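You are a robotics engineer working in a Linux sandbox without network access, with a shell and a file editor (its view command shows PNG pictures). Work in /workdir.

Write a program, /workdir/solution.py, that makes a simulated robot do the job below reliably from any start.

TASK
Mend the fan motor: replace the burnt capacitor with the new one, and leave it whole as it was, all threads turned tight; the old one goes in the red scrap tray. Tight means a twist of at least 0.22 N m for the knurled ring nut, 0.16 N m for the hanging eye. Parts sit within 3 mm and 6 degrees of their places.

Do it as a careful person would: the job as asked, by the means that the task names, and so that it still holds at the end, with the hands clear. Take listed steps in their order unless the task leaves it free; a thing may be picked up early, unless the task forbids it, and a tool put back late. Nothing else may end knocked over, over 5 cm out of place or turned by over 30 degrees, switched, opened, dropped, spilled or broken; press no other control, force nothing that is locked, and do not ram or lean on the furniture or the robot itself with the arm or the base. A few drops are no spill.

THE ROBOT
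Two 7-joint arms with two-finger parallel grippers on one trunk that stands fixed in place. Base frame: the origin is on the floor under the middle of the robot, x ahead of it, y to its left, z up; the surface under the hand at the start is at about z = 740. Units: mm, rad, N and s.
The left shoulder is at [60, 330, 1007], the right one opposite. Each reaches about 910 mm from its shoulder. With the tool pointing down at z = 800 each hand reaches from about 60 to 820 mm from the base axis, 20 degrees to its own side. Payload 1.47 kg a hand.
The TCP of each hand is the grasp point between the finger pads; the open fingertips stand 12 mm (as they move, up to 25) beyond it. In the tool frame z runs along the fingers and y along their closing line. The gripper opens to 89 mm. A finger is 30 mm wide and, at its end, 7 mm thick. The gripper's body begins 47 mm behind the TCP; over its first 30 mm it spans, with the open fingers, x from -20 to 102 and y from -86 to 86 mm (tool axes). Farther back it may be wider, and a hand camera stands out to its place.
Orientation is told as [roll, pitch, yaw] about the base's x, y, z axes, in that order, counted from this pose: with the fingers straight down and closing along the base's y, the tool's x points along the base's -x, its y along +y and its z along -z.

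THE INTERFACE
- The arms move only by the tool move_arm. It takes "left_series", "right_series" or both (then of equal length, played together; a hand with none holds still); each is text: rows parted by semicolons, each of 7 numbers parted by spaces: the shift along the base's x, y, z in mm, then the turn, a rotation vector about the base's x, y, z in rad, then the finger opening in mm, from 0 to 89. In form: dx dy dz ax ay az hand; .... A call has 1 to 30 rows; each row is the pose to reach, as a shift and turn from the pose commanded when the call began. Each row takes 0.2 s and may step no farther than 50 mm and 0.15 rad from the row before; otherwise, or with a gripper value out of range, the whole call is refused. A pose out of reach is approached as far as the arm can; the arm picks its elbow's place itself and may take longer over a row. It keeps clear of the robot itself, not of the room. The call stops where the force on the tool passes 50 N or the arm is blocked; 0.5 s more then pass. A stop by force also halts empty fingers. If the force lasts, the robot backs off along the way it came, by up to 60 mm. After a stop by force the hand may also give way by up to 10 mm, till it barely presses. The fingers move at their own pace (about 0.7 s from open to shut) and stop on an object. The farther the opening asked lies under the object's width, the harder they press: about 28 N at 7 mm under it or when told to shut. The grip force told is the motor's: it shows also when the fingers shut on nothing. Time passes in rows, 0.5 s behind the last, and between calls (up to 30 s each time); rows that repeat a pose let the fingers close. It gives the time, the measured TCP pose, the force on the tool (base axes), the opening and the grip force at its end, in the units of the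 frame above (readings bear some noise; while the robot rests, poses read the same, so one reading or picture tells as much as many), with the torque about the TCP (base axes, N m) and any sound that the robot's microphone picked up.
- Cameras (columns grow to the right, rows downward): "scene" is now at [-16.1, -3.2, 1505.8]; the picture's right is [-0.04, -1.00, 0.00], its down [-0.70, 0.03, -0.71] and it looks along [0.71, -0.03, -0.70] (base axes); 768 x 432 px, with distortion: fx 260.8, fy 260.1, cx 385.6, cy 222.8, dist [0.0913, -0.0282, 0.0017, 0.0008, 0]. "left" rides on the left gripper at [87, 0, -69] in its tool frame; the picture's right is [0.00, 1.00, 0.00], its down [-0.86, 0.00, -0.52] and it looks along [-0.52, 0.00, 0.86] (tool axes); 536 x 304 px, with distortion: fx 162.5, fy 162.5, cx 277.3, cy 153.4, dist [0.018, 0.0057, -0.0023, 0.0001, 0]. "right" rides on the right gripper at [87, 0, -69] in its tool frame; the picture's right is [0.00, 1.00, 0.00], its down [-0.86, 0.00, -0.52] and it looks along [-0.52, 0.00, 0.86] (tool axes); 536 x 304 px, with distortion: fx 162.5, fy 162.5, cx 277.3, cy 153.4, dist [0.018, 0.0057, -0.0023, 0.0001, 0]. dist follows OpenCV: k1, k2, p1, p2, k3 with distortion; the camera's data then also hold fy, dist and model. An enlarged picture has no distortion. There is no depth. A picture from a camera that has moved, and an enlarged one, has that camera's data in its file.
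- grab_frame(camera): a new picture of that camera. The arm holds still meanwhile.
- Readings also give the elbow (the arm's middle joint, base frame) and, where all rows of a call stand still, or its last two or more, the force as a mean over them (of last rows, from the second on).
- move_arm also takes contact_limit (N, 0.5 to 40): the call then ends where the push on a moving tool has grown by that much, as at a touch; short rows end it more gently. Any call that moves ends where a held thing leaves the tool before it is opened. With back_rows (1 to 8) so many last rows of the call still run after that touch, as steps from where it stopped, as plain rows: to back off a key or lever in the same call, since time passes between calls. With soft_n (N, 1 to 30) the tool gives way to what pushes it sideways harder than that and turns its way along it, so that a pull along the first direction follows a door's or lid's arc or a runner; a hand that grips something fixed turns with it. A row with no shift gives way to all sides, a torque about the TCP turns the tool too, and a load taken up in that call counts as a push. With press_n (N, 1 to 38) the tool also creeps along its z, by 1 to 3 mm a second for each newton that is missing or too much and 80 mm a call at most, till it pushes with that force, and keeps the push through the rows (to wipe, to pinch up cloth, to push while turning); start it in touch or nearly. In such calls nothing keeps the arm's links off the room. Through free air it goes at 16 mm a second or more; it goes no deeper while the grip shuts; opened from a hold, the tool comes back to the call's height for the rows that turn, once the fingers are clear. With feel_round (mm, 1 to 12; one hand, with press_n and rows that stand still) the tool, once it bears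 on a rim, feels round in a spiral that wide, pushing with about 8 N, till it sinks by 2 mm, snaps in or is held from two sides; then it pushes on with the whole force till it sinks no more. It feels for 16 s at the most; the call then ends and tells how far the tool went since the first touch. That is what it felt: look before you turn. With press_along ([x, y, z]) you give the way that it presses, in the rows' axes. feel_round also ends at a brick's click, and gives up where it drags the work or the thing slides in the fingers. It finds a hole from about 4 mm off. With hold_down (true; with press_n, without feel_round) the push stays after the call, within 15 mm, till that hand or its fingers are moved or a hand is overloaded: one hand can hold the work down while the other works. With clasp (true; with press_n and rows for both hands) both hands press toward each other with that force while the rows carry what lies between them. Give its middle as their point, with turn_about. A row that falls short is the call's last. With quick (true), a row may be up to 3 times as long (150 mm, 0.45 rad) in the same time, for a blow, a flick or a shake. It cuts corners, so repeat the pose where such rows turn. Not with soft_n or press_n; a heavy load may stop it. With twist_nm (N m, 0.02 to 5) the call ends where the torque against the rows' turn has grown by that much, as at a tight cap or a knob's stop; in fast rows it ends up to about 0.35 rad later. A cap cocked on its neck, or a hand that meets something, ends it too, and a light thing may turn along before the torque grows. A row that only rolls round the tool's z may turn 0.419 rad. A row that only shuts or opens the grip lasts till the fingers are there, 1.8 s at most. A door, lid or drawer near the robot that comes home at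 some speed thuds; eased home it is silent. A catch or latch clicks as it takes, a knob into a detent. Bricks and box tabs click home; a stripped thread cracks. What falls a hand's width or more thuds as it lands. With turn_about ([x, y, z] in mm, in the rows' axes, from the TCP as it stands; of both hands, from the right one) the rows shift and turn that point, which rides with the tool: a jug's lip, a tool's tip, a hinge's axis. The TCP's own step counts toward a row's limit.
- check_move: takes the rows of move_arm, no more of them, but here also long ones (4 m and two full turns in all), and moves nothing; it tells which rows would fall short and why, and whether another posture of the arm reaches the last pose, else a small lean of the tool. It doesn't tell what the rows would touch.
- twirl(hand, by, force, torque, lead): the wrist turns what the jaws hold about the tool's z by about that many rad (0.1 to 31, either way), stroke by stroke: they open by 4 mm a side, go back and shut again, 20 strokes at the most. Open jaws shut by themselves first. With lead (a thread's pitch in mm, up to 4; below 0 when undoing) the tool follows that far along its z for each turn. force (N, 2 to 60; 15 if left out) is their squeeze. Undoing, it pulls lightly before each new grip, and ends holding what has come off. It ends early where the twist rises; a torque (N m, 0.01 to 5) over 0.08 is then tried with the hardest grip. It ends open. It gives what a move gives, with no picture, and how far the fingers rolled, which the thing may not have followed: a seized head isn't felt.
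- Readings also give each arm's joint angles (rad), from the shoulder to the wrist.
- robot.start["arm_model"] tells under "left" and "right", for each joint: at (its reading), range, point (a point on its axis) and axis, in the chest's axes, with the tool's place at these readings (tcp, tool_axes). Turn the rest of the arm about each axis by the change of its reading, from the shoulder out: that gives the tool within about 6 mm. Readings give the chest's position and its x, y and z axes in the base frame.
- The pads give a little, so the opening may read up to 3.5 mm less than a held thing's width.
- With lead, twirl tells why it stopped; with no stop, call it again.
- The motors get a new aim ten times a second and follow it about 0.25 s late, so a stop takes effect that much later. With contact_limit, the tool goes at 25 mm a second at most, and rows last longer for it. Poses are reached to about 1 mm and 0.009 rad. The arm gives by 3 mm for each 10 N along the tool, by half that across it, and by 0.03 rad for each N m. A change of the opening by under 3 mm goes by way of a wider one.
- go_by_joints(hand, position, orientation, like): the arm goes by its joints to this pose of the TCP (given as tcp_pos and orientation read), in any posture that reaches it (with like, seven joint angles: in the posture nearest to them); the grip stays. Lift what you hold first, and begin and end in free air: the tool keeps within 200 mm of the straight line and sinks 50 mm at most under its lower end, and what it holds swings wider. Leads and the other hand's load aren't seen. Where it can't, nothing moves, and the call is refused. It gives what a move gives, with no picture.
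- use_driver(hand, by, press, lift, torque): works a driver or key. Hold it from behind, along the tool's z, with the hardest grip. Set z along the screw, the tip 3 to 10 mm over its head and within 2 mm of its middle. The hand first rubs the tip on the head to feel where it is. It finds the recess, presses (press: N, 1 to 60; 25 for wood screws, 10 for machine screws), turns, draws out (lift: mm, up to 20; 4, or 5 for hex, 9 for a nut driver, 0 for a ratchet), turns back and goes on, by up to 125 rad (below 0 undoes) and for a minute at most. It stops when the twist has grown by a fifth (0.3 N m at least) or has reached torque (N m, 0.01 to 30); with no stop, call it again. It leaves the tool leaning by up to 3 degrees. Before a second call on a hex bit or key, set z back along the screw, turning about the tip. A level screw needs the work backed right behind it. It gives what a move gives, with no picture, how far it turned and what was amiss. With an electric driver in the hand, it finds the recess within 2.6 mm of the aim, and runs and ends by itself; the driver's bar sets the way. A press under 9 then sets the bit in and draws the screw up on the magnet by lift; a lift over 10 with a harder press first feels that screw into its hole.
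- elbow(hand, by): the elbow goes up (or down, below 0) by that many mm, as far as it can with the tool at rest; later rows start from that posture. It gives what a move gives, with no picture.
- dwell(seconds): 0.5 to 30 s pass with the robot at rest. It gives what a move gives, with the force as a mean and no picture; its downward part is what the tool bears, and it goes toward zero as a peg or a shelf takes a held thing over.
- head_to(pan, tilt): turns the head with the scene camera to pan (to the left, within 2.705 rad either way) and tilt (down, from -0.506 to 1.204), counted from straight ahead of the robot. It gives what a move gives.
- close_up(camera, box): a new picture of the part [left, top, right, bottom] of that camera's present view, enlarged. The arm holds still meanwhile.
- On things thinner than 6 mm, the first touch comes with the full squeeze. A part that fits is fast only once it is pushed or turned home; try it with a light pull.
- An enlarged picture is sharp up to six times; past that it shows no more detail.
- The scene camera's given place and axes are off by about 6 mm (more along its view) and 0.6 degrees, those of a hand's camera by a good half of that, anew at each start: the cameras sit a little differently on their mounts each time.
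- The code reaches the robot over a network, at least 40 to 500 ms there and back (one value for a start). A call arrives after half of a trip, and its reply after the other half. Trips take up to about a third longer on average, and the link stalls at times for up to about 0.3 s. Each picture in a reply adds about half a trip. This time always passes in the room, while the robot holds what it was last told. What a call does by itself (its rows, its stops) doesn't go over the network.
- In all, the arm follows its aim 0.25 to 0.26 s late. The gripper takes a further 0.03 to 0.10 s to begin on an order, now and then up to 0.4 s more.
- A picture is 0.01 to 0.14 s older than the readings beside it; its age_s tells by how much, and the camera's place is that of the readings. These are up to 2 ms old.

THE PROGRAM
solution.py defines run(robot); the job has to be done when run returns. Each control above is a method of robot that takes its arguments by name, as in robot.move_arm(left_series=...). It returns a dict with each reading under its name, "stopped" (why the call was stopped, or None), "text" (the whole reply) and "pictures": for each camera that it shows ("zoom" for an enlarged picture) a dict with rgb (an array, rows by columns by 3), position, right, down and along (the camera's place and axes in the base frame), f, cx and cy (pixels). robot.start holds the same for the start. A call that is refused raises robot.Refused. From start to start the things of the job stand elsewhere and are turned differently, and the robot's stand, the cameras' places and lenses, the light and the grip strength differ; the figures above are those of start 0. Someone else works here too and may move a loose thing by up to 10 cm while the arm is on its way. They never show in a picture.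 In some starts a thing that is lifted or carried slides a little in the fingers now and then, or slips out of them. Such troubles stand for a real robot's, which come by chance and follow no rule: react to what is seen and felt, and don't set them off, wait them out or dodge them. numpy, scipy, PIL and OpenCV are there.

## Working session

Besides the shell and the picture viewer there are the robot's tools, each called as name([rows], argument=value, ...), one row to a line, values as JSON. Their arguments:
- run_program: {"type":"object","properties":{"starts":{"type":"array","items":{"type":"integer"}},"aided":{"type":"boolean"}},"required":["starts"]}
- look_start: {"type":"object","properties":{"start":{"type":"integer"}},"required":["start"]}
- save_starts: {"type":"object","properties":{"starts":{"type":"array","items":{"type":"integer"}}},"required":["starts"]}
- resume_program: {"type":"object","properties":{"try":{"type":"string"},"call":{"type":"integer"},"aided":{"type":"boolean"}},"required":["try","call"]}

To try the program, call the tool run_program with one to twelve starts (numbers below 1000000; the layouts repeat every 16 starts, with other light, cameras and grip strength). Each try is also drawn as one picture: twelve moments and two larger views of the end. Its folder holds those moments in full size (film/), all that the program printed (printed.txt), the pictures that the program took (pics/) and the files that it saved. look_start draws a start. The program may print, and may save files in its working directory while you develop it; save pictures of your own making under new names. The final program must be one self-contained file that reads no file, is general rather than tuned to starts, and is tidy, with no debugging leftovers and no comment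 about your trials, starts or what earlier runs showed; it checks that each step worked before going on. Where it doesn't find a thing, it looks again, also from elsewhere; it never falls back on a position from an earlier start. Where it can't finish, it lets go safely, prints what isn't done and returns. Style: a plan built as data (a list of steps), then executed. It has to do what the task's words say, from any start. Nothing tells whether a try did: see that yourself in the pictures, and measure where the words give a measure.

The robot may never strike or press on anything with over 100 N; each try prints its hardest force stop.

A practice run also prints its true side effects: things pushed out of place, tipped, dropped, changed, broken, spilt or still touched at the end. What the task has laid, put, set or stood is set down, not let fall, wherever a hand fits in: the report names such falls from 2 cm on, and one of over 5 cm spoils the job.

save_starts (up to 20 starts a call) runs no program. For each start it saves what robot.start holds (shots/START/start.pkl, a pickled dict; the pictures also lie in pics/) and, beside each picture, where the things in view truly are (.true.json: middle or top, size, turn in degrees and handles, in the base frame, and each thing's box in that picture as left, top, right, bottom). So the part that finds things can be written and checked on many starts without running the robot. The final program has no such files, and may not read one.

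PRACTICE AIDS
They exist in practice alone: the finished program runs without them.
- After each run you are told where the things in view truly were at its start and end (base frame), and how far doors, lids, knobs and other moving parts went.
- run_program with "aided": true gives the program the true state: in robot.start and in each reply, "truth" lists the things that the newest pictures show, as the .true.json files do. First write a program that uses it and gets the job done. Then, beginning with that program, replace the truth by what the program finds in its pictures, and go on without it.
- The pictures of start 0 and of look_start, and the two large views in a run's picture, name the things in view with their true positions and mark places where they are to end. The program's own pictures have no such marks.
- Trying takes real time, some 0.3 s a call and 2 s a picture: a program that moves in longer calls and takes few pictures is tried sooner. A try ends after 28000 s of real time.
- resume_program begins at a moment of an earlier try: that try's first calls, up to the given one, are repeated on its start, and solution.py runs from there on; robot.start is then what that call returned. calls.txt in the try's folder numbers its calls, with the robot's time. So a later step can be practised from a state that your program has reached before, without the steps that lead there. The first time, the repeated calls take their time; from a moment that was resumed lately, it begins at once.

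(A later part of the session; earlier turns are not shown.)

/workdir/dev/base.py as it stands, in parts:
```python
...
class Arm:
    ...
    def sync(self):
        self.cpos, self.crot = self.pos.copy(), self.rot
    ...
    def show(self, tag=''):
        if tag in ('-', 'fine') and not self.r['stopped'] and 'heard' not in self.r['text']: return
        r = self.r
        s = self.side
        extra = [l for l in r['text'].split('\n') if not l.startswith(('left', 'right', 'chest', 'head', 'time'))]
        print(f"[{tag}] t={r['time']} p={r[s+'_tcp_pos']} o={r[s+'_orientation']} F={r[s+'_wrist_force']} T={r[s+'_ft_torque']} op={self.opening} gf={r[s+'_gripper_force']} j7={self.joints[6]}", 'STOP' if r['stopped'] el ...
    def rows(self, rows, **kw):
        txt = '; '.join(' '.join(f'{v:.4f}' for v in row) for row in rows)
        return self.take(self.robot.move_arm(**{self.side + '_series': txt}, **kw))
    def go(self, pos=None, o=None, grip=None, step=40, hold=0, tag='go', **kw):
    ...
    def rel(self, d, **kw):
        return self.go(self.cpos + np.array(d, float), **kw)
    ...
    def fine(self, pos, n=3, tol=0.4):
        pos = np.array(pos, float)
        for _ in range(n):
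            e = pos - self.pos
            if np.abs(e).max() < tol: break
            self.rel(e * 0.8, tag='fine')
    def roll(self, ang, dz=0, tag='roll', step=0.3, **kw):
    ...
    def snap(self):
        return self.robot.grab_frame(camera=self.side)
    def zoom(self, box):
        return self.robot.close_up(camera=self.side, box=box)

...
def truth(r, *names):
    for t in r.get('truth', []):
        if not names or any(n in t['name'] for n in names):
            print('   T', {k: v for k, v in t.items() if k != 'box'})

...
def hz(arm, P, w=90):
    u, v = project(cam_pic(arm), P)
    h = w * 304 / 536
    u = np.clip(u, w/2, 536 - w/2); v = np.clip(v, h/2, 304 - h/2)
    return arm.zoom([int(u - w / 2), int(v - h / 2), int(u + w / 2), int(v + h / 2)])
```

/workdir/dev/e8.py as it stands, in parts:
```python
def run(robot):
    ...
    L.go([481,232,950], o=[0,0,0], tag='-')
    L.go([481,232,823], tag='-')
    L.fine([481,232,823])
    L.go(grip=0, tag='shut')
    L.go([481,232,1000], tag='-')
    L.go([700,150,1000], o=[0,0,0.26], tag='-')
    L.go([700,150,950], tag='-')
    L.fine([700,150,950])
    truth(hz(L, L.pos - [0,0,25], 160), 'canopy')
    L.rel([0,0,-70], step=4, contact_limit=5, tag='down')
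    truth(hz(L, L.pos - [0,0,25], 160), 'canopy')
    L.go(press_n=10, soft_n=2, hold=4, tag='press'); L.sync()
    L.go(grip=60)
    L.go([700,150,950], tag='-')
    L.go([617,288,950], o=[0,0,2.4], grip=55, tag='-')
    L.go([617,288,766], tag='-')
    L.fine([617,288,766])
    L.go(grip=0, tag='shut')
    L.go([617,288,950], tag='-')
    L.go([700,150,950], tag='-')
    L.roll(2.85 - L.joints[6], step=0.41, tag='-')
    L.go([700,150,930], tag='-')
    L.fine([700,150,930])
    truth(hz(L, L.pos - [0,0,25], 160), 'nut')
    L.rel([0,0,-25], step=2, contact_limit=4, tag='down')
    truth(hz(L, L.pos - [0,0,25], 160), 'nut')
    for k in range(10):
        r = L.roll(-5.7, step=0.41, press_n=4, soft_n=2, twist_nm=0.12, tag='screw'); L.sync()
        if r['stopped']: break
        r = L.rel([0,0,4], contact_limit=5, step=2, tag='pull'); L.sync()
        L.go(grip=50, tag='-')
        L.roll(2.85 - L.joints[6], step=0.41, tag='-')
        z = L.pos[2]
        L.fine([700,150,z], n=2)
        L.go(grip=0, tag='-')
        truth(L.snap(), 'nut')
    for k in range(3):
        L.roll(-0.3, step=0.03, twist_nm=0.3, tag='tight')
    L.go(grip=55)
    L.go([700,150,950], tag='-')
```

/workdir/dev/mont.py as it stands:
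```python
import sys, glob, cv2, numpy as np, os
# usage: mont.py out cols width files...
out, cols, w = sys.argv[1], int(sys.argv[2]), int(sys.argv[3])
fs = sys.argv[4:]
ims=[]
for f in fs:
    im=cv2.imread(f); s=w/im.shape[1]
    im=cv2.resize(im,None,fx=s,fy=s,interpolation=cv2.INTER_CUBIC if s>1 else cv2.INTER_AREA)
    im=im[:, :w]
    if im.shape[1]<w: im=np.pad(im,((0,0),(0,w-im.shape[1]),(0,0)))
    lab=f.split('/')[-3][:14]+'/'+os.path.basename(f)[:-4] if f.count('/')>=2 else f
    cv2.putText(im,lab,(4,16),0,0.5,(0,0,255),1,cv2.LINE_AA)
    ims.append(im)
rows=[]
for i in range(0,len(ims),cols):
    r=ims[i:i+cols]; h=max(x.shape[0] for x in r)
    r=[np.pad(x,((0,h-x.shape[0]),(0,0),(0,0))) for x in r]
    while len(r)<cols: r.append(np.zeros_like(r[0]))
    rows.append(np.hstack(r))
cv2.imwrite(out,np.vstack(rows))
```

```bash
cd /workdir; d=$(ls -d runs/* | tail -1); cat $d/printed.txt | cut -c1-250 | head -22; tail -1 $d/calls.txt; python3 dev/mont.py dev/m.png 2 500 $(ls $d/pics/*zoom.png | tail -4)
```

```text
[shut] t=494.6 p=[480.8, 232.5, 823.7] o=[0.0, -0.002, 0.007] F=[0.4, -0.3, 0.1] T=[0.01, -0.03, 0.01] op=39.1 gf=27.6 j7=-2.702  ['stops so far: 2, the hardest at 53 N']
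   T {'name': 'canopy', 'centre': [701.0, 151.0, 898.0], 'size': [119.0, 119.0, 76.0], 'yaw': -90.0, 'tilt': 0, 'foot_top_z': [859.0, 936.0]}
[down] t=506.1 p=[700.4, 150.5, 891.6] o=[-0.002, 0.0, 0.267] F=[0.1, 0.0, 1.5] T=[0.08, -0.02, 0.0] op=39.1 gf=28.1 j7=-2.346 STOP ['stops so far: 2, the hardest at 53 N']
   T {'name': 'canopy', 'centre': [701.0, 151.0, 840.0], 'size': [119.0, 119.0, 76.0], 'yaw': -90.0, 'tilt': 0, 'foot_top_z': [802.0, 878.0]}
[press] t=508.0 p=[700.8, 150.1, 891.6] o=[-0.002, -0.002, 0.267] F=[-0.8, 0.1, 8.4] T=[0.28, 0.21, -0.05] op=39.1 gf=27.9 j7=-2.346  ['stops so far: 2, the hardest at 53 N']
[go] t=509.6 p=[700.7, 150.2, 891.5] o=[-0.002, 0.0, 0.267] F=[-0.3, -0.2, -0.2] T=[-0.03, 0.03, 0.02] op=59.6 gf=0.0 j7=-2.346  ['stops so far: 2, the hardest at 53 N']
[-] t=516.5 p=[614.1, 288.7, 775.5] o=[0.01, 0.005, 2.395] F=[-0.6, 0.3, 4.3] T=[-0.09, 0.07, -0.04] op=54.7 gf=0.3 j7=-0.487 STOP ['stops so far: 3, the hardest at 53 N']
[shut] t=521.3 p=[618.3, 281.8, 765.3] o=[0.033, 0.014, 2.372] F=[0.6, 1.4, 3.0] T=[0.06, 0.05, -0.02] op=43.4 gf=0.2 j7=-0.515 STOP ['stops so far: 4, the hardest at 53 N']
   T {'name': 'knurled ring nut', 'centre': [604.0, 278.0, 746.0], 'size': [36.0, 36.0, 12.0], 'yaw': -41.0, 'tilt': 180, 'foot_top_z': [740.0, 752.0]}
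[down] t=532.0 p=[700.0, 149.7, 932.3] o=[0.024, 0.005, -0.688] F=[-1.3, -1.3, 0.5] T=[0.0, 0.0, 0.0] op=0.0 gf=15.0 j7=2.707 STOP ['stops so far: 4, the hardest at 53 N']
   T {'name': 'knurled ring nut', 'centre': [604.0, 278.0, 746.0], 'size': [36.0, 36.0, 12.0], 'yaw': -41.0, 'tilt': 180, 'foot_top_z': [740.0, 752.0]}
[screw] t=536.2 p=[701.2, 151.1, 932.3] o=[0.028, 0.011, -0.101] F=[1.3, 1.3, 5.2] T=[0.01, -0.02, 0.02] op=0.0 gf=14.0 j7=-2.724  ['stops so far: 4, the hardest at 53 N']
[pull] t=538.0 p=[701.9, 150.2, 935.0] o=[0.032, 0.01, -0.098] F=[0.2, -0.2, -0.2] T=[-0.01, 0.01, 0.0] op=0.0 gf=14.6 j7=-2.724  ['stops so far: 4, the hardest at 53 N']
   T {'name': 'knurled ring nut', 'centre': [604.0, 278.0, 746.0], 'size': [36.0, 36.0, 12.0], 'yaw': -41.0, 'tilt': 180, 'foot_top_z': [740.0, 752.0]}
[screw] t=550.7 p=[700.1, 150.9, 932.6] o=[0.033, 0.009, -0.229] F=[2.4, 0.4, 4.6] T=[0.0, -0.07, -0.04] op=0.0 gf=20.1 j7=-2.859  ['stops so far: 4, the hardest at 53 N']
[pull] t=551.7 p=[699.4, 150.6, 935.9] o=[0.033, 0.012, -0.227] F=[-0.8, 0.1, 0.1] T=[0.02, 0.01, 0.0] op=0.0 gf=20.2 j7=-2.861  ['stops so far: 4, the hardest at 53 N']
   T {'name': 'knurled ring nut', 'centre': [604.0, 278.0, 746.0], 'size': [36.0, 36.0, 12.0], 'yaw': -41.0, 'tilt': 180, 'foot_top_z': [740.0, 752.0]}
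[screw] t=563.6 p=[700.6, 150.0, 932.4] o=[0.033, 0.008, -0.223] F=[0.9, -0.2, 4.9] T=[-0.01, -0.02, 0.03] op=0.1 gf=22.1 j7=-2.864  ['stops so far: 4, the hardest at 53 N']
[pull] t=565.4 p=[700.4, 150.9, 935.2] o=[0.033, 0.011, -0.216] F=[-0.2, 0.5, 0.5] T=[0.01, 0.01, -0.01] op=0.1 gf=22.2 j7=-2.861  ['stops so far: 4, the hardest at 53 N']
   T {'name': 'knurled ring nut', 'centre': [604.0, 278.0, 746.0], 'size': [36.0, 36.0, 12.0], 'yaw': -41.0, 'tilt': 180, 'foot_top_z': [740.0, 752.0]}
[screw] t=578.0 p=[700.1, 149.4, 932.4] o=[0.03, 0.014, -0.217] F=[1.4, 0.6, 5.9] T=[0.02, -0.03, -0.02] op=0.0 gf=22.6 j7=-2.873  ['stops so far: 4, the hardest at 53 N']
[pull] t=579.9 p=[699.7, 149.4, 934.5] o=[0.03, 0.016, -0.21] F=[-0.6, 0.7, 0.4] T=[-0.01, 0.03, -0.01] op=0.0 gf=22.5 j7=-2.868  ['stops so far: 4, the hardest at 53 N']
433 672.6 s move_arm
```

View /workdir/dev/m.png

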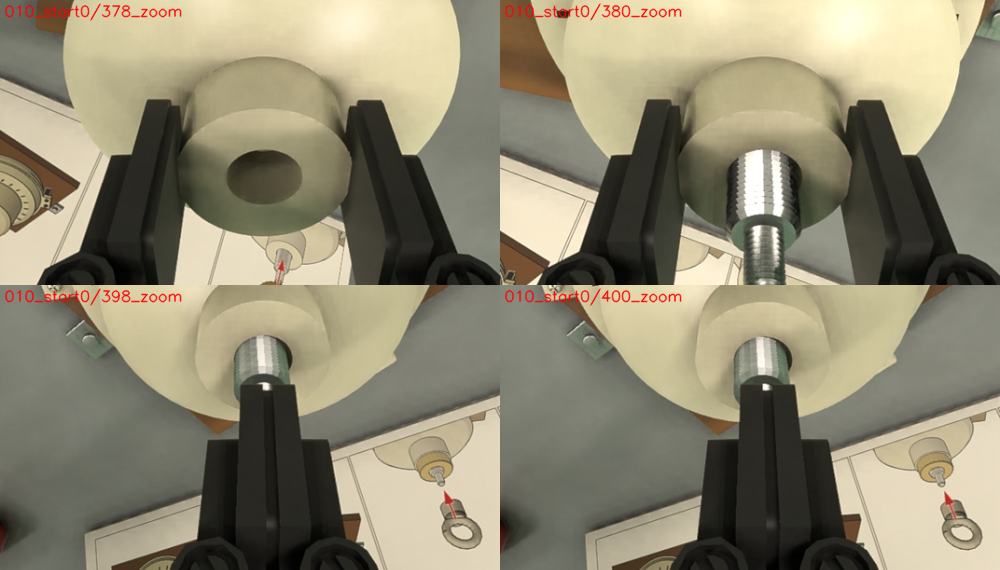

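```bash
cd /workdir; sed -i "s/if not e.startswith('stopped')\]/if not e.startswith('stop')]/" dev/base.py; python3 - <<'EOF'
s=open('dev/e8.py').read()
s=s.replace("o=[0,0,2.4], grip=55","o=[0,0,1.57], grip=55")
s=s.replace("""    L.go([617,288,950], tag='-')
    L.go([700,150,950], tag='-')""","""    L.go([617,288,950], tag='-')
    L.go([700,150,950], tag='carry')
    assert L.opening > 20""")
s=s.replace("    truth(hz(L, L.pos - [0,0,25], 160), 'canopy')\n","")
s=s.replace("        truth(L.snap(), 'nut')\n","        if k in (0,1): truth(L.snap(), 'nut')\n")
s+="""    truth(L.snap(), 'nut')
    L.go([557,329,950], o=[0,0,0], grip=50, tag='-')
    L.go([557,329,784], tag='-')
    L.fine([557,329,784])
    L.go(grip=0, tag='shut')
    L.go([557,329,980], tag='-')
    L.go([700,150,980], o=[0,0,1.57], tag='carry')
    assert L.opening > 4
    L.roll(math.pi, step=0.41, tag='-')
    L.go([700,150,960], tag='-')
    L.fine([700,150,960])
    truth(hz(L, L.pos - [0,0,25], 160), 'eye')
    L.rel([0,0,-25], step=2, contact_limit=4, tag='down')
    truth(hz(L, L.pos - [0,0,25], 160), 'eye')
    for k in range(12):
        r = L.roll(-math.pi, step=0.41, press_n=4, soft_n=2, twist_nm=0.1, tag='screw'); L.sync()
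        if r['stopped']: break
        if k < 3: r = L.rel([0,0,4], contact_limit=5, step=2, tag='pull'); L.sync()
        L.go(grip=55, tag='-')
        L.roll(math.pi, step=0.41, tag='-')
        z = L.pos[2]
        L.fine([700,150,z], n=2)
        L.go(grip=0, tag='-')
        if k in (0,1): truth(L.snap(), 'eye')
    for k in range(2):
        L.roll(-0.3, step=0.03, twist_nm=0.22, tag='tight')
    L.go(grip=55)
    L.go([700,150,1000], tag='-')
    truth(L.snap(), 'eye')
"""
open('dev/e8.py','w').write(s)
EOF
cat dev/base.py dev/e8.py > solution.py
```

```text
(no output)
```

resume_program(try="009_start0", call=319, aided=true)

```text
start 0: the program ran to its end; ended at 791 s after 193 calls; force stops 3, the hardest at 66 N; side effects: none; picture: runs/011_start0/film.png
truly, at the start (base frame, mm): canopy middle [700.0, 150.0, 840.0], turned -90.0 degrees; new capacitor middle [556.0, 76.0, 754.0], turned -96.0 degrees; knurled ring nut middle [700.0, 150.0, 884.0], turned -90.0 degrees; hanging eye middle [700.0, 150.0, 920.0], turned -90.0 degrees; fan scrap tray top [730.0, -210.0, 744.0], turned -90.0 degrees
truly, at the end (base frame, mm): canopy middle [700.0, 149.0, 840.0], turned -111.0 degrees; new capacitor middle [529.0, 54.0, 749.0], turned -130.0 degrees; retaining clip middle [440.0, 380.0, 756.0], turned -90.0 degrees; knurled ring nut middle [700.0, 150.0, 884.0], turned 105.0 degrees; hanging eye middle [569.0, 322.0, 749.0], turned -56.0 degrees; burnt capacitor middle [480.0, -29.0, 754.0], turned -90.0 degrees; fan scrap tray top [730.0, -210.0, 744.0], turned -90.0 degrees; leaflet middle [963.0, 70.0, 873.0], turned -105.0 degrees; red scrap tray middle [730.0, -210.0, 755.0], turned -90.0 degrees
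, 322.0, 749.0], 'size': [41.0, 22.0, 52.0], 'yaw': -56.0, 'tilt': 102, 'foot_top_z': [731.0, 766.0]}
[screw] t=703.7 p=[609.0, 259.7, 890.2] o=[0.004, 0.0, -2.609] F=[0.6, 0.0, -0.1] T=[0.02, -0.04, 0.0] op=0.0 gf=21.5 j7=-0.068  
[pull] t=704.8 p=[609.0, 260.5, 894.1] o=[0.004, 0.0, -2.604] F=[-0.5, 0.2, -0.6] T=[0.0, 0.0, -0.05] op=0.0 gf=21.4 j7=-0.068  
[screw] t=713.8 p=[609.9, 259.0, 880.6] o=[0.005, 0.004, -2.614] F=[-0.4, 0.0, 0.1] T=[0.01, 0.0, 0.0] op=0.2 gf=22.6 j7=-0.077  
[screw] t=722.7 p=[610.4, 257.6, 864.8] o=[0.003, 0.0, -2.616] F=[-0.7, 0.3, -0.8] T=[0.0, 0.01, -0.03] op=0.0 gf=21.3 j7=-0.07  
[screw] t=731.5 p=[611.0, 255.0, 848.0] o=[0.004, 0.0, -2.623] F=[-0.3, 0.0, 0.0] T=[-0.03, 0.01, -0.02] op=0.0 gf=20.7 j7=-0.065  
[screw] t=740.4 p=[612.3, 250.9, 832.0] o=[0.009, 0.007, -2.633] F=[0.1, -1.0, -0.3] T=[0.0, 0.02, 0.0] op=0.0 gf=21.1 j7=-0.066  
[screw] t=749.6 p=[612.9, 248.4, 817.0] o=[0.002, 0.007, -2.643] F=[-0.4, 0.6, 0.2] T=[-0.03, 0.0, 0.01] op=0.0 gf=22.1 j7=-0.068  
[screw] t=758.8 p=[614.2, 246.1, 800.2] o=[0.0, 0.005, -2.646] F=[-0.8, -0.3, 0.0] T=[0.0, -0.02, -0.01] op=0.1 gf=23.1 j7=-0.08  
[screw] t=767.7 p=[615.0, 244.2, 783.9] o=[-0.002, 0.005, -2.648] F=[-0.4, -0.3, 0.0] T=[-0.03, -0.01, -0.02] op=0.0 gf=22.1 j7=-0.075  
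[screw] t=776.6 p=[616.9, 241.1, 778.4] o=[0.007, 0.005, -2.657] F=[1.7, -2.5, 5.9] T=[-0.1, 0.02, 0.06] op=0.2 gf=19.6 j7=-0.066  
[-] t=779.6 p=[603.9, 237.9, 774.8] o=[0.011, 0.002, -2.149] F=[-4.6, -0.3, 3.4] T=[0.0, -0.11, -0.06] op=52.6 gf=0.0 j7=0.428 STOP 
[fine] t=780.6 p=[606.1, 235.3, 775.1] o=[0.022, 0.0, -2.131] F=[-0.7, 1.2, 0.7] T=[-0.02, 0.01, 0.03] op=46.2 gf=0.0 j7=0.445 STOP 
[fine] t=781.6 p=[606.2, 235.0, 775.1] o=[0.017, -0.007, -2.117] F=[-2.3, 1.4, 2.5] T=[0.0, -0.13, 0.01] op=44.3 gf=0.1 j7=0.464 STOP 
[screw] t=784.9 p=[606.3, 240.5, 778.6] o=[0.012, 0.005, 2.84] F=[0.0, 0.7, 0.8] T=[-0.07, -0.09, 0.07] op=0.0 gf=21.8 j7=-0.824 STOP 
[tight] t=786.2 p=[607.2, 243.0, 780.2] o=[0.01, 0.005, 2.789] F=[-0.5, 0.2, 1.1] T=[-0.08, -0.1, 0.06] op=0.0 gf=22.1 j7=-0.881 STOP 
[tight] t=787.5 p=[608.3, 244.9, 781.8] o=[0.012, 0.009, 2.735] F=[-0.5, 0.2, 1.2] T=[-0.02, -0.07, -0.02] op=0.0 gf=22.0 j7=-0.937 STOP 
[go] t=788.8 p=[608.4, 245.2, 781.4] o=[0.01, 0.012, 2.735] F=[-0.1, -0.1, 0.2] T=[0.0, -0.04, 0.01] op=54.7 gf=0.0 j7=-0.941  
   T {'name': 'hanging eye', 'centre': [569.0, 322.0, 749.0], 'size': [41.0, 22.0, 52.0], 'yaw': -56.0, 'tilt': 102, 'foot_top_z': [731.0, 766.0]}
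```

```bash
cd /workdir; d=$(ls -d runs/* | tail -1); cat $d/printed.txt | cut -c1-250 | head -n -12 | tail -n +5; tail -1 $d/calls.txt; python3 dev/mont.py dev/m.png 2 500 $(ls $d/pics/*zoom.png | tail -4)
```

```text
[shut] t=519.4 p=[617.4, 288.3, 765.1] o=[0.002, 0.007, 1.572] F=[0.2, 1.0, 0.0] T=[0.0, 0.02, 0.01] op=35.3 gf=28.5 j7=-1.237  
[carry] t=522.8 p=[699.2, 152.4, 942.9] o=[0.004, 0.005, 1.571] F=[0.4, -0.2, -0.6] T=[0.02, 0.02, 0.01] op=35.3 gf=27.8 j7=-1.138  
   T {'name': 'knurled ring nut', 'centre': [701.0, 150.0, 912.0], 'size': [36.0, 36.0, 12.0], 'yaw': -170.0, 'tilt': 180, 'foot_top_z': [906.0, 918.0]}
[down] t=532.5 p=[700.6, 149.8, 905.2] o=[0.004, 0.007, -0.721] F=[0.5, 0.9, -0.5] T=[0.04, 0.0, 0.03] op=35.3 gf=27.7 j7=2.649  
   T {'name': 'knurled ring nut', 'centre': [700.0, 150.0, 886.0], 'size': [36.0, 36.0, 12.0], 'yaw': -170.0, 'tilt': 180, 'foot_top_z': [880.0, 892.0]}
[screw] t=536.7 p=[700.5, 150.2, 902.5] o=[0.0, 0.004, -0.142] F=[-1.8, 0.6, 3.1] T=[0.02, -0.04, -0.02] op=35.3 gf=27.6 j7=-2.751  
[pull] t=537.8 p=[700.7, 149.6, 905.1] o=[0.0, 0.009, -0.14] F=[0.2, 0.3, -0.1] T=[-0.01, 0.03, 0.02] op=35.3 gf=28.1 j7=-2.752  
   T {'name': 'knurled ring nut', 'centre': [700.0, 149.0, 884.0], 'size': [36.0, 36.0, 12.0], 'yaw': -140.0, 'tilt': 180, 'foot_top_z': [878.0, 890.0]}
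[screw] t=549.2 p=[700.0, 149.6, 904.7] o=[0.0, 0.007, -0.241] F=[-1.8, 0.5, 3.9] T=[0.02, 0.09, 0.06] op=35.8 gf=28.1 j7=-2.862  
[pull] t=550.3 p=[698.8, 150.6, 906.0] o=[0.0, 0.007, -0.237] F=[0.6, -0.7, -0.8] T=[0.01, -0.03, -0.01] op=35.8 gf=28.1 j7=-2.861  
   T {'name': 'knurled ring nut', 'centre': [700.0, 150.0, 884.0], 'size': [36.0, 36.0, 12.0], 'yaw': -106.0, 'tilt': 180, 'foot_top_z': [878.0, 890.0]}
[screw] t=562.0 p=[700.2, 150.1, 905.5] o=[0.0, 0.004, -0.234] F=[3.4, -0.5, 3.5] T=[0.01, -0.01, 0.03] op=36.0 gf=28.3 j7=-2.873  
[pull] t=563.1 p=[700.3, 149.9, 905.8] o=[-0.002, 0.007, -0.23] F=[2.0, -0.1, -1.1] T=[-0.03, -0.05, -0.01] op=36.0 gf=28.0 j7=-2.873  
[screw] t=572.8 p=[699.9, 150.3, 907.0] o=[-0.002, 0.002, -0.214] F=[-0.7, 0.6, 4.2] T=[0.03, -0.02, 0.0] op=35.7 gf=27.9 j7=-2.868  
[pull] t=573.8 p=[699.7, 150.3, 909.5] o=[-0.002, 0.003, -0.209] F=[0.2, 0.5, -1.0] T=[0.02, 0.0, 0.01] op=35.7 gf=28.1 j7=-2.864  
[screw] t=585.2 p=[700.5, 149.3, 907.9] o=[-0.002, 0.004, -0.198] F=[-0.3, -0.6, 3.1] T=[-0.08, 0.06, 0.03] op=34.7 gf=28.1 j7=-2.857  
[pull] t=586.4 p=[699.9, 149.8, 909.4] o=[0.002, 0.004, -0.192] F=[0.7, 1.0, -0.3] T=[-0.01, -0.04, -0.03] op=34.7 gf=27.8 j7=-2.852  
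[screw] t=596.3 p=[700.0, 150.0, 909.4] o=[0.0, 0.007, -0.196] F=[-1.2, 1.2, 4.8] T=[0.0, -0.02, 0.03] op=34.5 gf=28.3 j7=-2.861  
[pull] t=597.9 p=[699.6, 149.9, 909.5] o=[-0.001, 0.007, -0.197] F=[1.4, -0.9, 0.6] T=[0.02, -0.02, -0.05] op=34.5 gf=27.3 j7=-2.862 STOP 
[screw] t=610.2 p=[700.1, 149.8, 907.8] o=[-0.004, 0.007, -0.19] F=[2.4, -1.9, 2.5] T=[-0.05, -0.07, -0.02] op=34.6 gf=28.1 j7=-2.857  
[pull] t=611.2 p=[700.3, 150.1, 911.3] o=[-0.003, 0.009, -0.185] F=[-0.3, 0.3, -0.1] T=[0.01, -0.02, 0.0] op=34.6 gf=27.4 j7=-2.855  
[screw] t=623.1 p=[700.2, 149.6, 910.0] o=[0.0, 0.003, -0.189] F=[0.1, 0.6, 5.1] T=[-0.02, 0.07, 0.01] op=34.5 gf=27.4 j7=-2.854  
[pull] t=624.1 p=[699.7, 149.8, 911.1] o=[0.0, 0.005, -0.183] F=[-0.5, 0.3, -1.0] T=[0.0, 0.02, 0.0] op=34.5 gf=28.0 j7=-2.85  
[screw] t=635.8 p=[700.4, 149.4, 912.9] o=[-0.005, 0.002, -0.185] F=[1.0, -1.0, 4.2] T=[-0.08, 0.03, 0.06] op=34.5 gf=27.6 j7=-2.855  
[pull] t=636.9 p=[700.4, 150.2, 915.1] o=[-0.002, 0.002, -0.18] F=[-0.4, 0.6, -0.8] T=[0.01, -0.07, 0.01] op=33.4 gf=23.9 j7=-2.852  
[screw] t=646.2 p=[700.4, 149.8, 919.7] o=[-0.003, 0.005, -0.799] F=[-0.9, -0.6, 2.9] T=[-0.06, -0.05, -0.13] op=6.9 gf=27.5 j7=2.491 STOP 
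[tight] t=649.6 p=[700.6, 149.3, 919.7] o=[-0.003, 0.0, -1.089] F=[-3.3, -0.9, 4.2] T=[-0.09, 0.08, 0.15] op=7.4 gf=28.2 j7=2.218  
[tight] t=652.3 p=[700.4, 149.5, 919.6] o=[-0.005, 0.002, -1.389] F=[-2.4, -2.3, 3.7] T=[-0.03, -0.01, 0.2] op=7.4 gf=27.9 j7=1.936  
[tight] t=654.9 p=[700.2, 149.3, 919.5] o=[-0.002, 0.005, -1.691] F=[-4.1, -2.4, 5.0] T=[-0.05, 0.09, 0.12] op=7.4 gf=27.9 j7=1.655  
[go] t=656.6 p=[700.2, 149.9, 919.2] o=[-0.002, 0.007, -1.691] F=[0.9, -0.3, 0.7] T=[0.01, 0.0, -0.02] op=55.3 gf=0.2 j7=1.653  
   T {'name': 'knurled ring nut', 'centre': [700.0, 149.0, 884.0], 'size': [36.0, 36.0, 12.0], 'yaw': 125.0, 'tilt': 180, 'foot_top_z': [878.0, 890.0]}
[shut] t=666.4 p=[557.2, 328.9, 784.1] o=[0.002, 0.002, 0.002] F=[0.3, 0.5, 0.5] T=[0.01, 0.03, 0.01] op=8.7 gf=28.0 j7=2.859  
[carry] t=670.5 p=[603.9, 269.5, 977.0] o=[0.0, 0.005, 0.543] F=[0.0, -0.3, -0.7] T=[0.05, 0.03, -0.01] op=8.7 gf=28.2 j7=3.058  
   T {'name': 'hanging eye', 'centre': [607.0, 265.0, 937.0], 'size': [41.0, 22.0, 52.0], 'yaw': 31.0, 'tilt': 0, 'foot_top_z': [911.0, 964.0]}
[down] t=679.9 p=[608.5, 263.5, 931.0] o=[0.005, 0.002, 0.536] F=[0.7, 0.0, -1.4] T=[-0.02, 0.04, 0.01] op=8.7 gf=27.4 j7=3.058  
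   T {'name': 'hanging eye', 'centre': [609.0, 264.0, 913.0], 'size': [41.0, 22.0, 52.0], 'yaw': 31.0, 'tilt': 0, 'foot_top_z': [887.0, 940.0]}
[screw] t=682.6 p=[608.0, 263.9, 914.8] o=[0.007, 0.003, -2.604] F=[-0.7, 0.5, -0.8] T=[-0.03, -0.01, 0.04] op=8.7 gf=27.5 j7=-0.079  
[pull] t=684.5 p=[608.5, 262.5, 917.4] o=[0.007, 0.004, -2.601] F=[0.1, 0.5, -0.1] T=[0.01, 0.01, -0.01] op=8.7 gf=27.9 j7=-0.075  
[-] t=685.7 p=[608.6, 262.6, 917.9] o=[0.009, 0.005, -2.601] F=[-0.3, 0.6, -0.4] T=[0.04, -0.02, -0.04] op=55.4 gf=0.0 j7=-0.075  ['heard: thud']
   T {'name': 'hanging eye', 'centre': [569.0, 322.0, 749.0], 'size': [41.0, 22.0, 52.0], 'yaw': -56.0, 'tilt': 102, 'foot_top_z': [731.0, 766.0]}
[screw] t=693.5 p=[607.9, 261.8, 902.2] o=[0.004, 0.0, -2.606] F=[0.7, -0.3, -0.2] T=[0.02, -0.03, 0.01] op=0.1 gf=22.4 j7=-0.072  
[pull] t=694.6 p=[608.4, 261.6, 905.6] o=[0.004, 0.002, -2.604] F=[-0.4, -0.2, -0.1] T=[0.02, -0.03, 0.01] op=0.1 gf=21.9 j7=-0.072  
   T {'name': 'hanging eye', 'centre': [569.0, 322.0, 749.0], 'size': [41.0, 22.0, 52.0], 'yaw': -56.0, 'tilt': 102, 'foot_top_z': [731.0, 766.0]}
[screw] t=703.7 p=[609.0, 259.7, 890.2] o=[0.004, 0.0, -2.609] F=[0.6, 0.0, -0.1] T=[0.02, -0.04, 0.0] op=0.0 gf=21.5 j7=-0.068  
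[pull] t=704.8 p=[609.0, 260.5, 894.1] o=[0.004, 0.0, -2.604] F=[-0.5, 0.2, -0.6] T=[0.0, 0.0, -0.05] op=0.0 gf=21.4 j7=-0.068  
[screw] t=713.8 p=[609.9, 259.0, 880.6] o=[0.005, 0.004, -2.614] F=[-0.4, 0.0, 0.1] T=[0.01, 0.0, 0.0] op=0.2 gf=22.6 j7=-0.077  
[screw] t=722.7 p=[610.4, 257.6, 864.8] o=[0.003, 0.0, -2.616] F=[-0.7, 0.3, -0.8] T=[0.0, 0.01, -0.03] op=0.0 gf=21.3 j7=-0.07  
[screw] t=731.5 p=[611.0, 255.0, 848.0] o=[0.004, 0.0, -2.623] F=[-0.3, 0.0, 0.0] T=[-0.03, 0.01, -0.02] op=0.0 gf=20.7 j7=-0.065  
[screw] t=740.4 p=[612.3, 250.9, 832.0] o=[0.009, 0.007, -2.633] F=[0.1, -1.0, -0.3] T=[0.0, 0.02, 0.0] op=0.0 gf=21.1 j7=-0.066  
512 791.0 s grab_frame
```

View /workdir/dev/m.png

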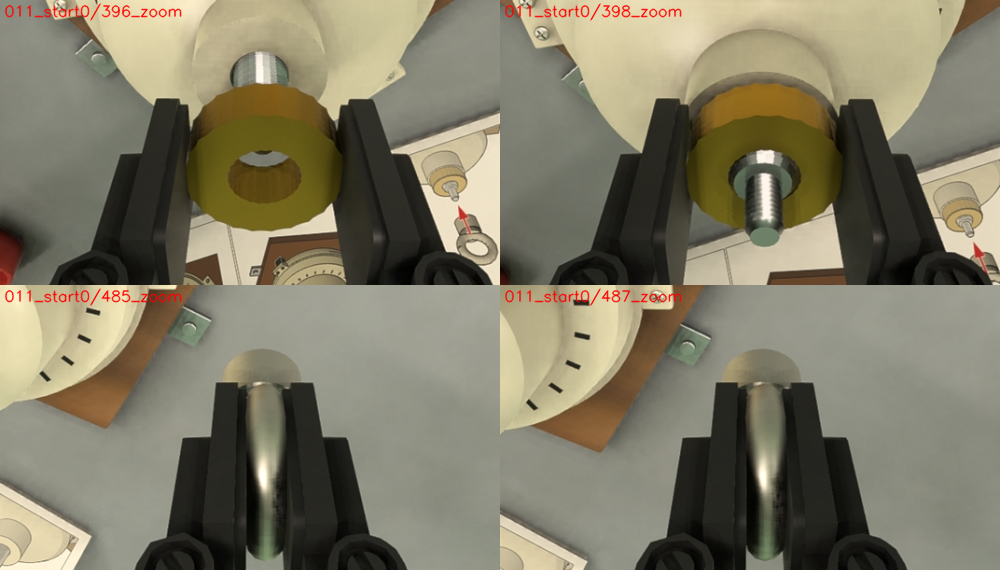

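```bash
cd /workdir; cat > dev/e9.py <<'EOF'
def run(robot):
    L, R = Arm(robot, 'left'), Arm(robot, 'right')
    T = {t['name']: t for t in robot.start['truth']}
    c = T['new capacitor']
    P = np.array(c['centre'])
    A = L if np.hypot(P[0]-60, P[1]-330) < 660 else R
    B = R if A is L else L
    B.go([330, 400 if B is L else -400, 1150], tag='-')
    if P[0] == 556:
        print(robot.check_move(left_series='400 -500 -300 0 0 0 80')['text'])
        print(robot.check_move(left_series='300 0 -300 0 0 -1.5 80; 300 0 -350 0 0 -1.5 80'))
        print(robot.check_move(left_series='300 0 -300 0 0 4.5 80; 300 0 -350 0 0 4.5 80')['text'])
    sgn = 1 if A.joints[6] < 0 else -1
    A.go(o=[0,0,sgn*1.5], tag='-')
    for k in range(6):
        P = np.array(c['centre'])
        if c['tilt'] > 10:
            print('fallen', c); break
        yaw = sgn * ((sgn * math.radians(c['yaw'] + 90) - 0.9) % math.pi + 0.9)
        A.go([P[0], P[1], 950], o=[0,0,yaw], grip=60, tag='-')
        A.go([P[0], P[1], 830], tag='-')
        c2 = [t for t in A.zoom([250,100,300,130])['truth'] if t['name'] == 'new capacitor']
        if c2 and np.abs(np.array(c2[0]['centre']) - P).max() > 3:
            print('MOVED', c['centre'], c['yaw'], c2[0]['centre'], c2[0]['yaw'], A.r['time']); c = c2[0]; continue
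        A.go([P[0], P[1], 779], tag='-')
        A.go(grip=0, tag='-')
        t0 = A.r['time']; p0 = A.pos.copy()
        Q = np.array([420, 0.5*P[1], 0]) if k % 2 == 0 else P0
        if k == 0: P0 = P
        ok = True
        for tgt in ([P[0], P[1], 850], [P[0], P[1], 950], [Q[0], Q[1], 950], [Q[0], Q[1], 790]):
            r = A.go(tgt, tag='-')
            if r['stopped'] or A.opening < 10:
                print('LOST', k, round(r['time'] - t0, 1), A.pos, r['stopped'], A.r[A.side + '_gripper_force']); ok = False; break
        r = A.zoom([250,150,300,180])
        c = [t for t in r['truth'] if t['name'] == 'new capacitor']
        if not c: c = [t for t in robot.grab_frame(camera='scene')['truth'] if t['name'] == 'new capacitor']
        if not c: print('unseen'); break
        c = c[0]
        print(k, 'off', np.round(np.array(c['centre']) - A.pos - (P - p0), 1), 'tilt', c['tilt'], 'op', A.opening, 'gf', A.r[A.side + '_gripper_force'], '' if ok else c['centre'])
        if ok:
            A.rel([0,0,-25], contact_limit=4, step=3, tag='fine') if False else A.rows([[0,0,-3*i,0,0,0,0] for i in range(1,9)], contact_limit=4); A.sync()
            A.go(grip=60, tag='-')
            A.rel([0,0,60], tag='-')
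            c = [t for t in A.zoom([250,100,300,130])['truth'] if t['name'] == 'new capacitor'][0]
        else:
            A.sync()
EOF
cat dev/base.py dev/e9.py > solution.py
```

```text
(no output)
```

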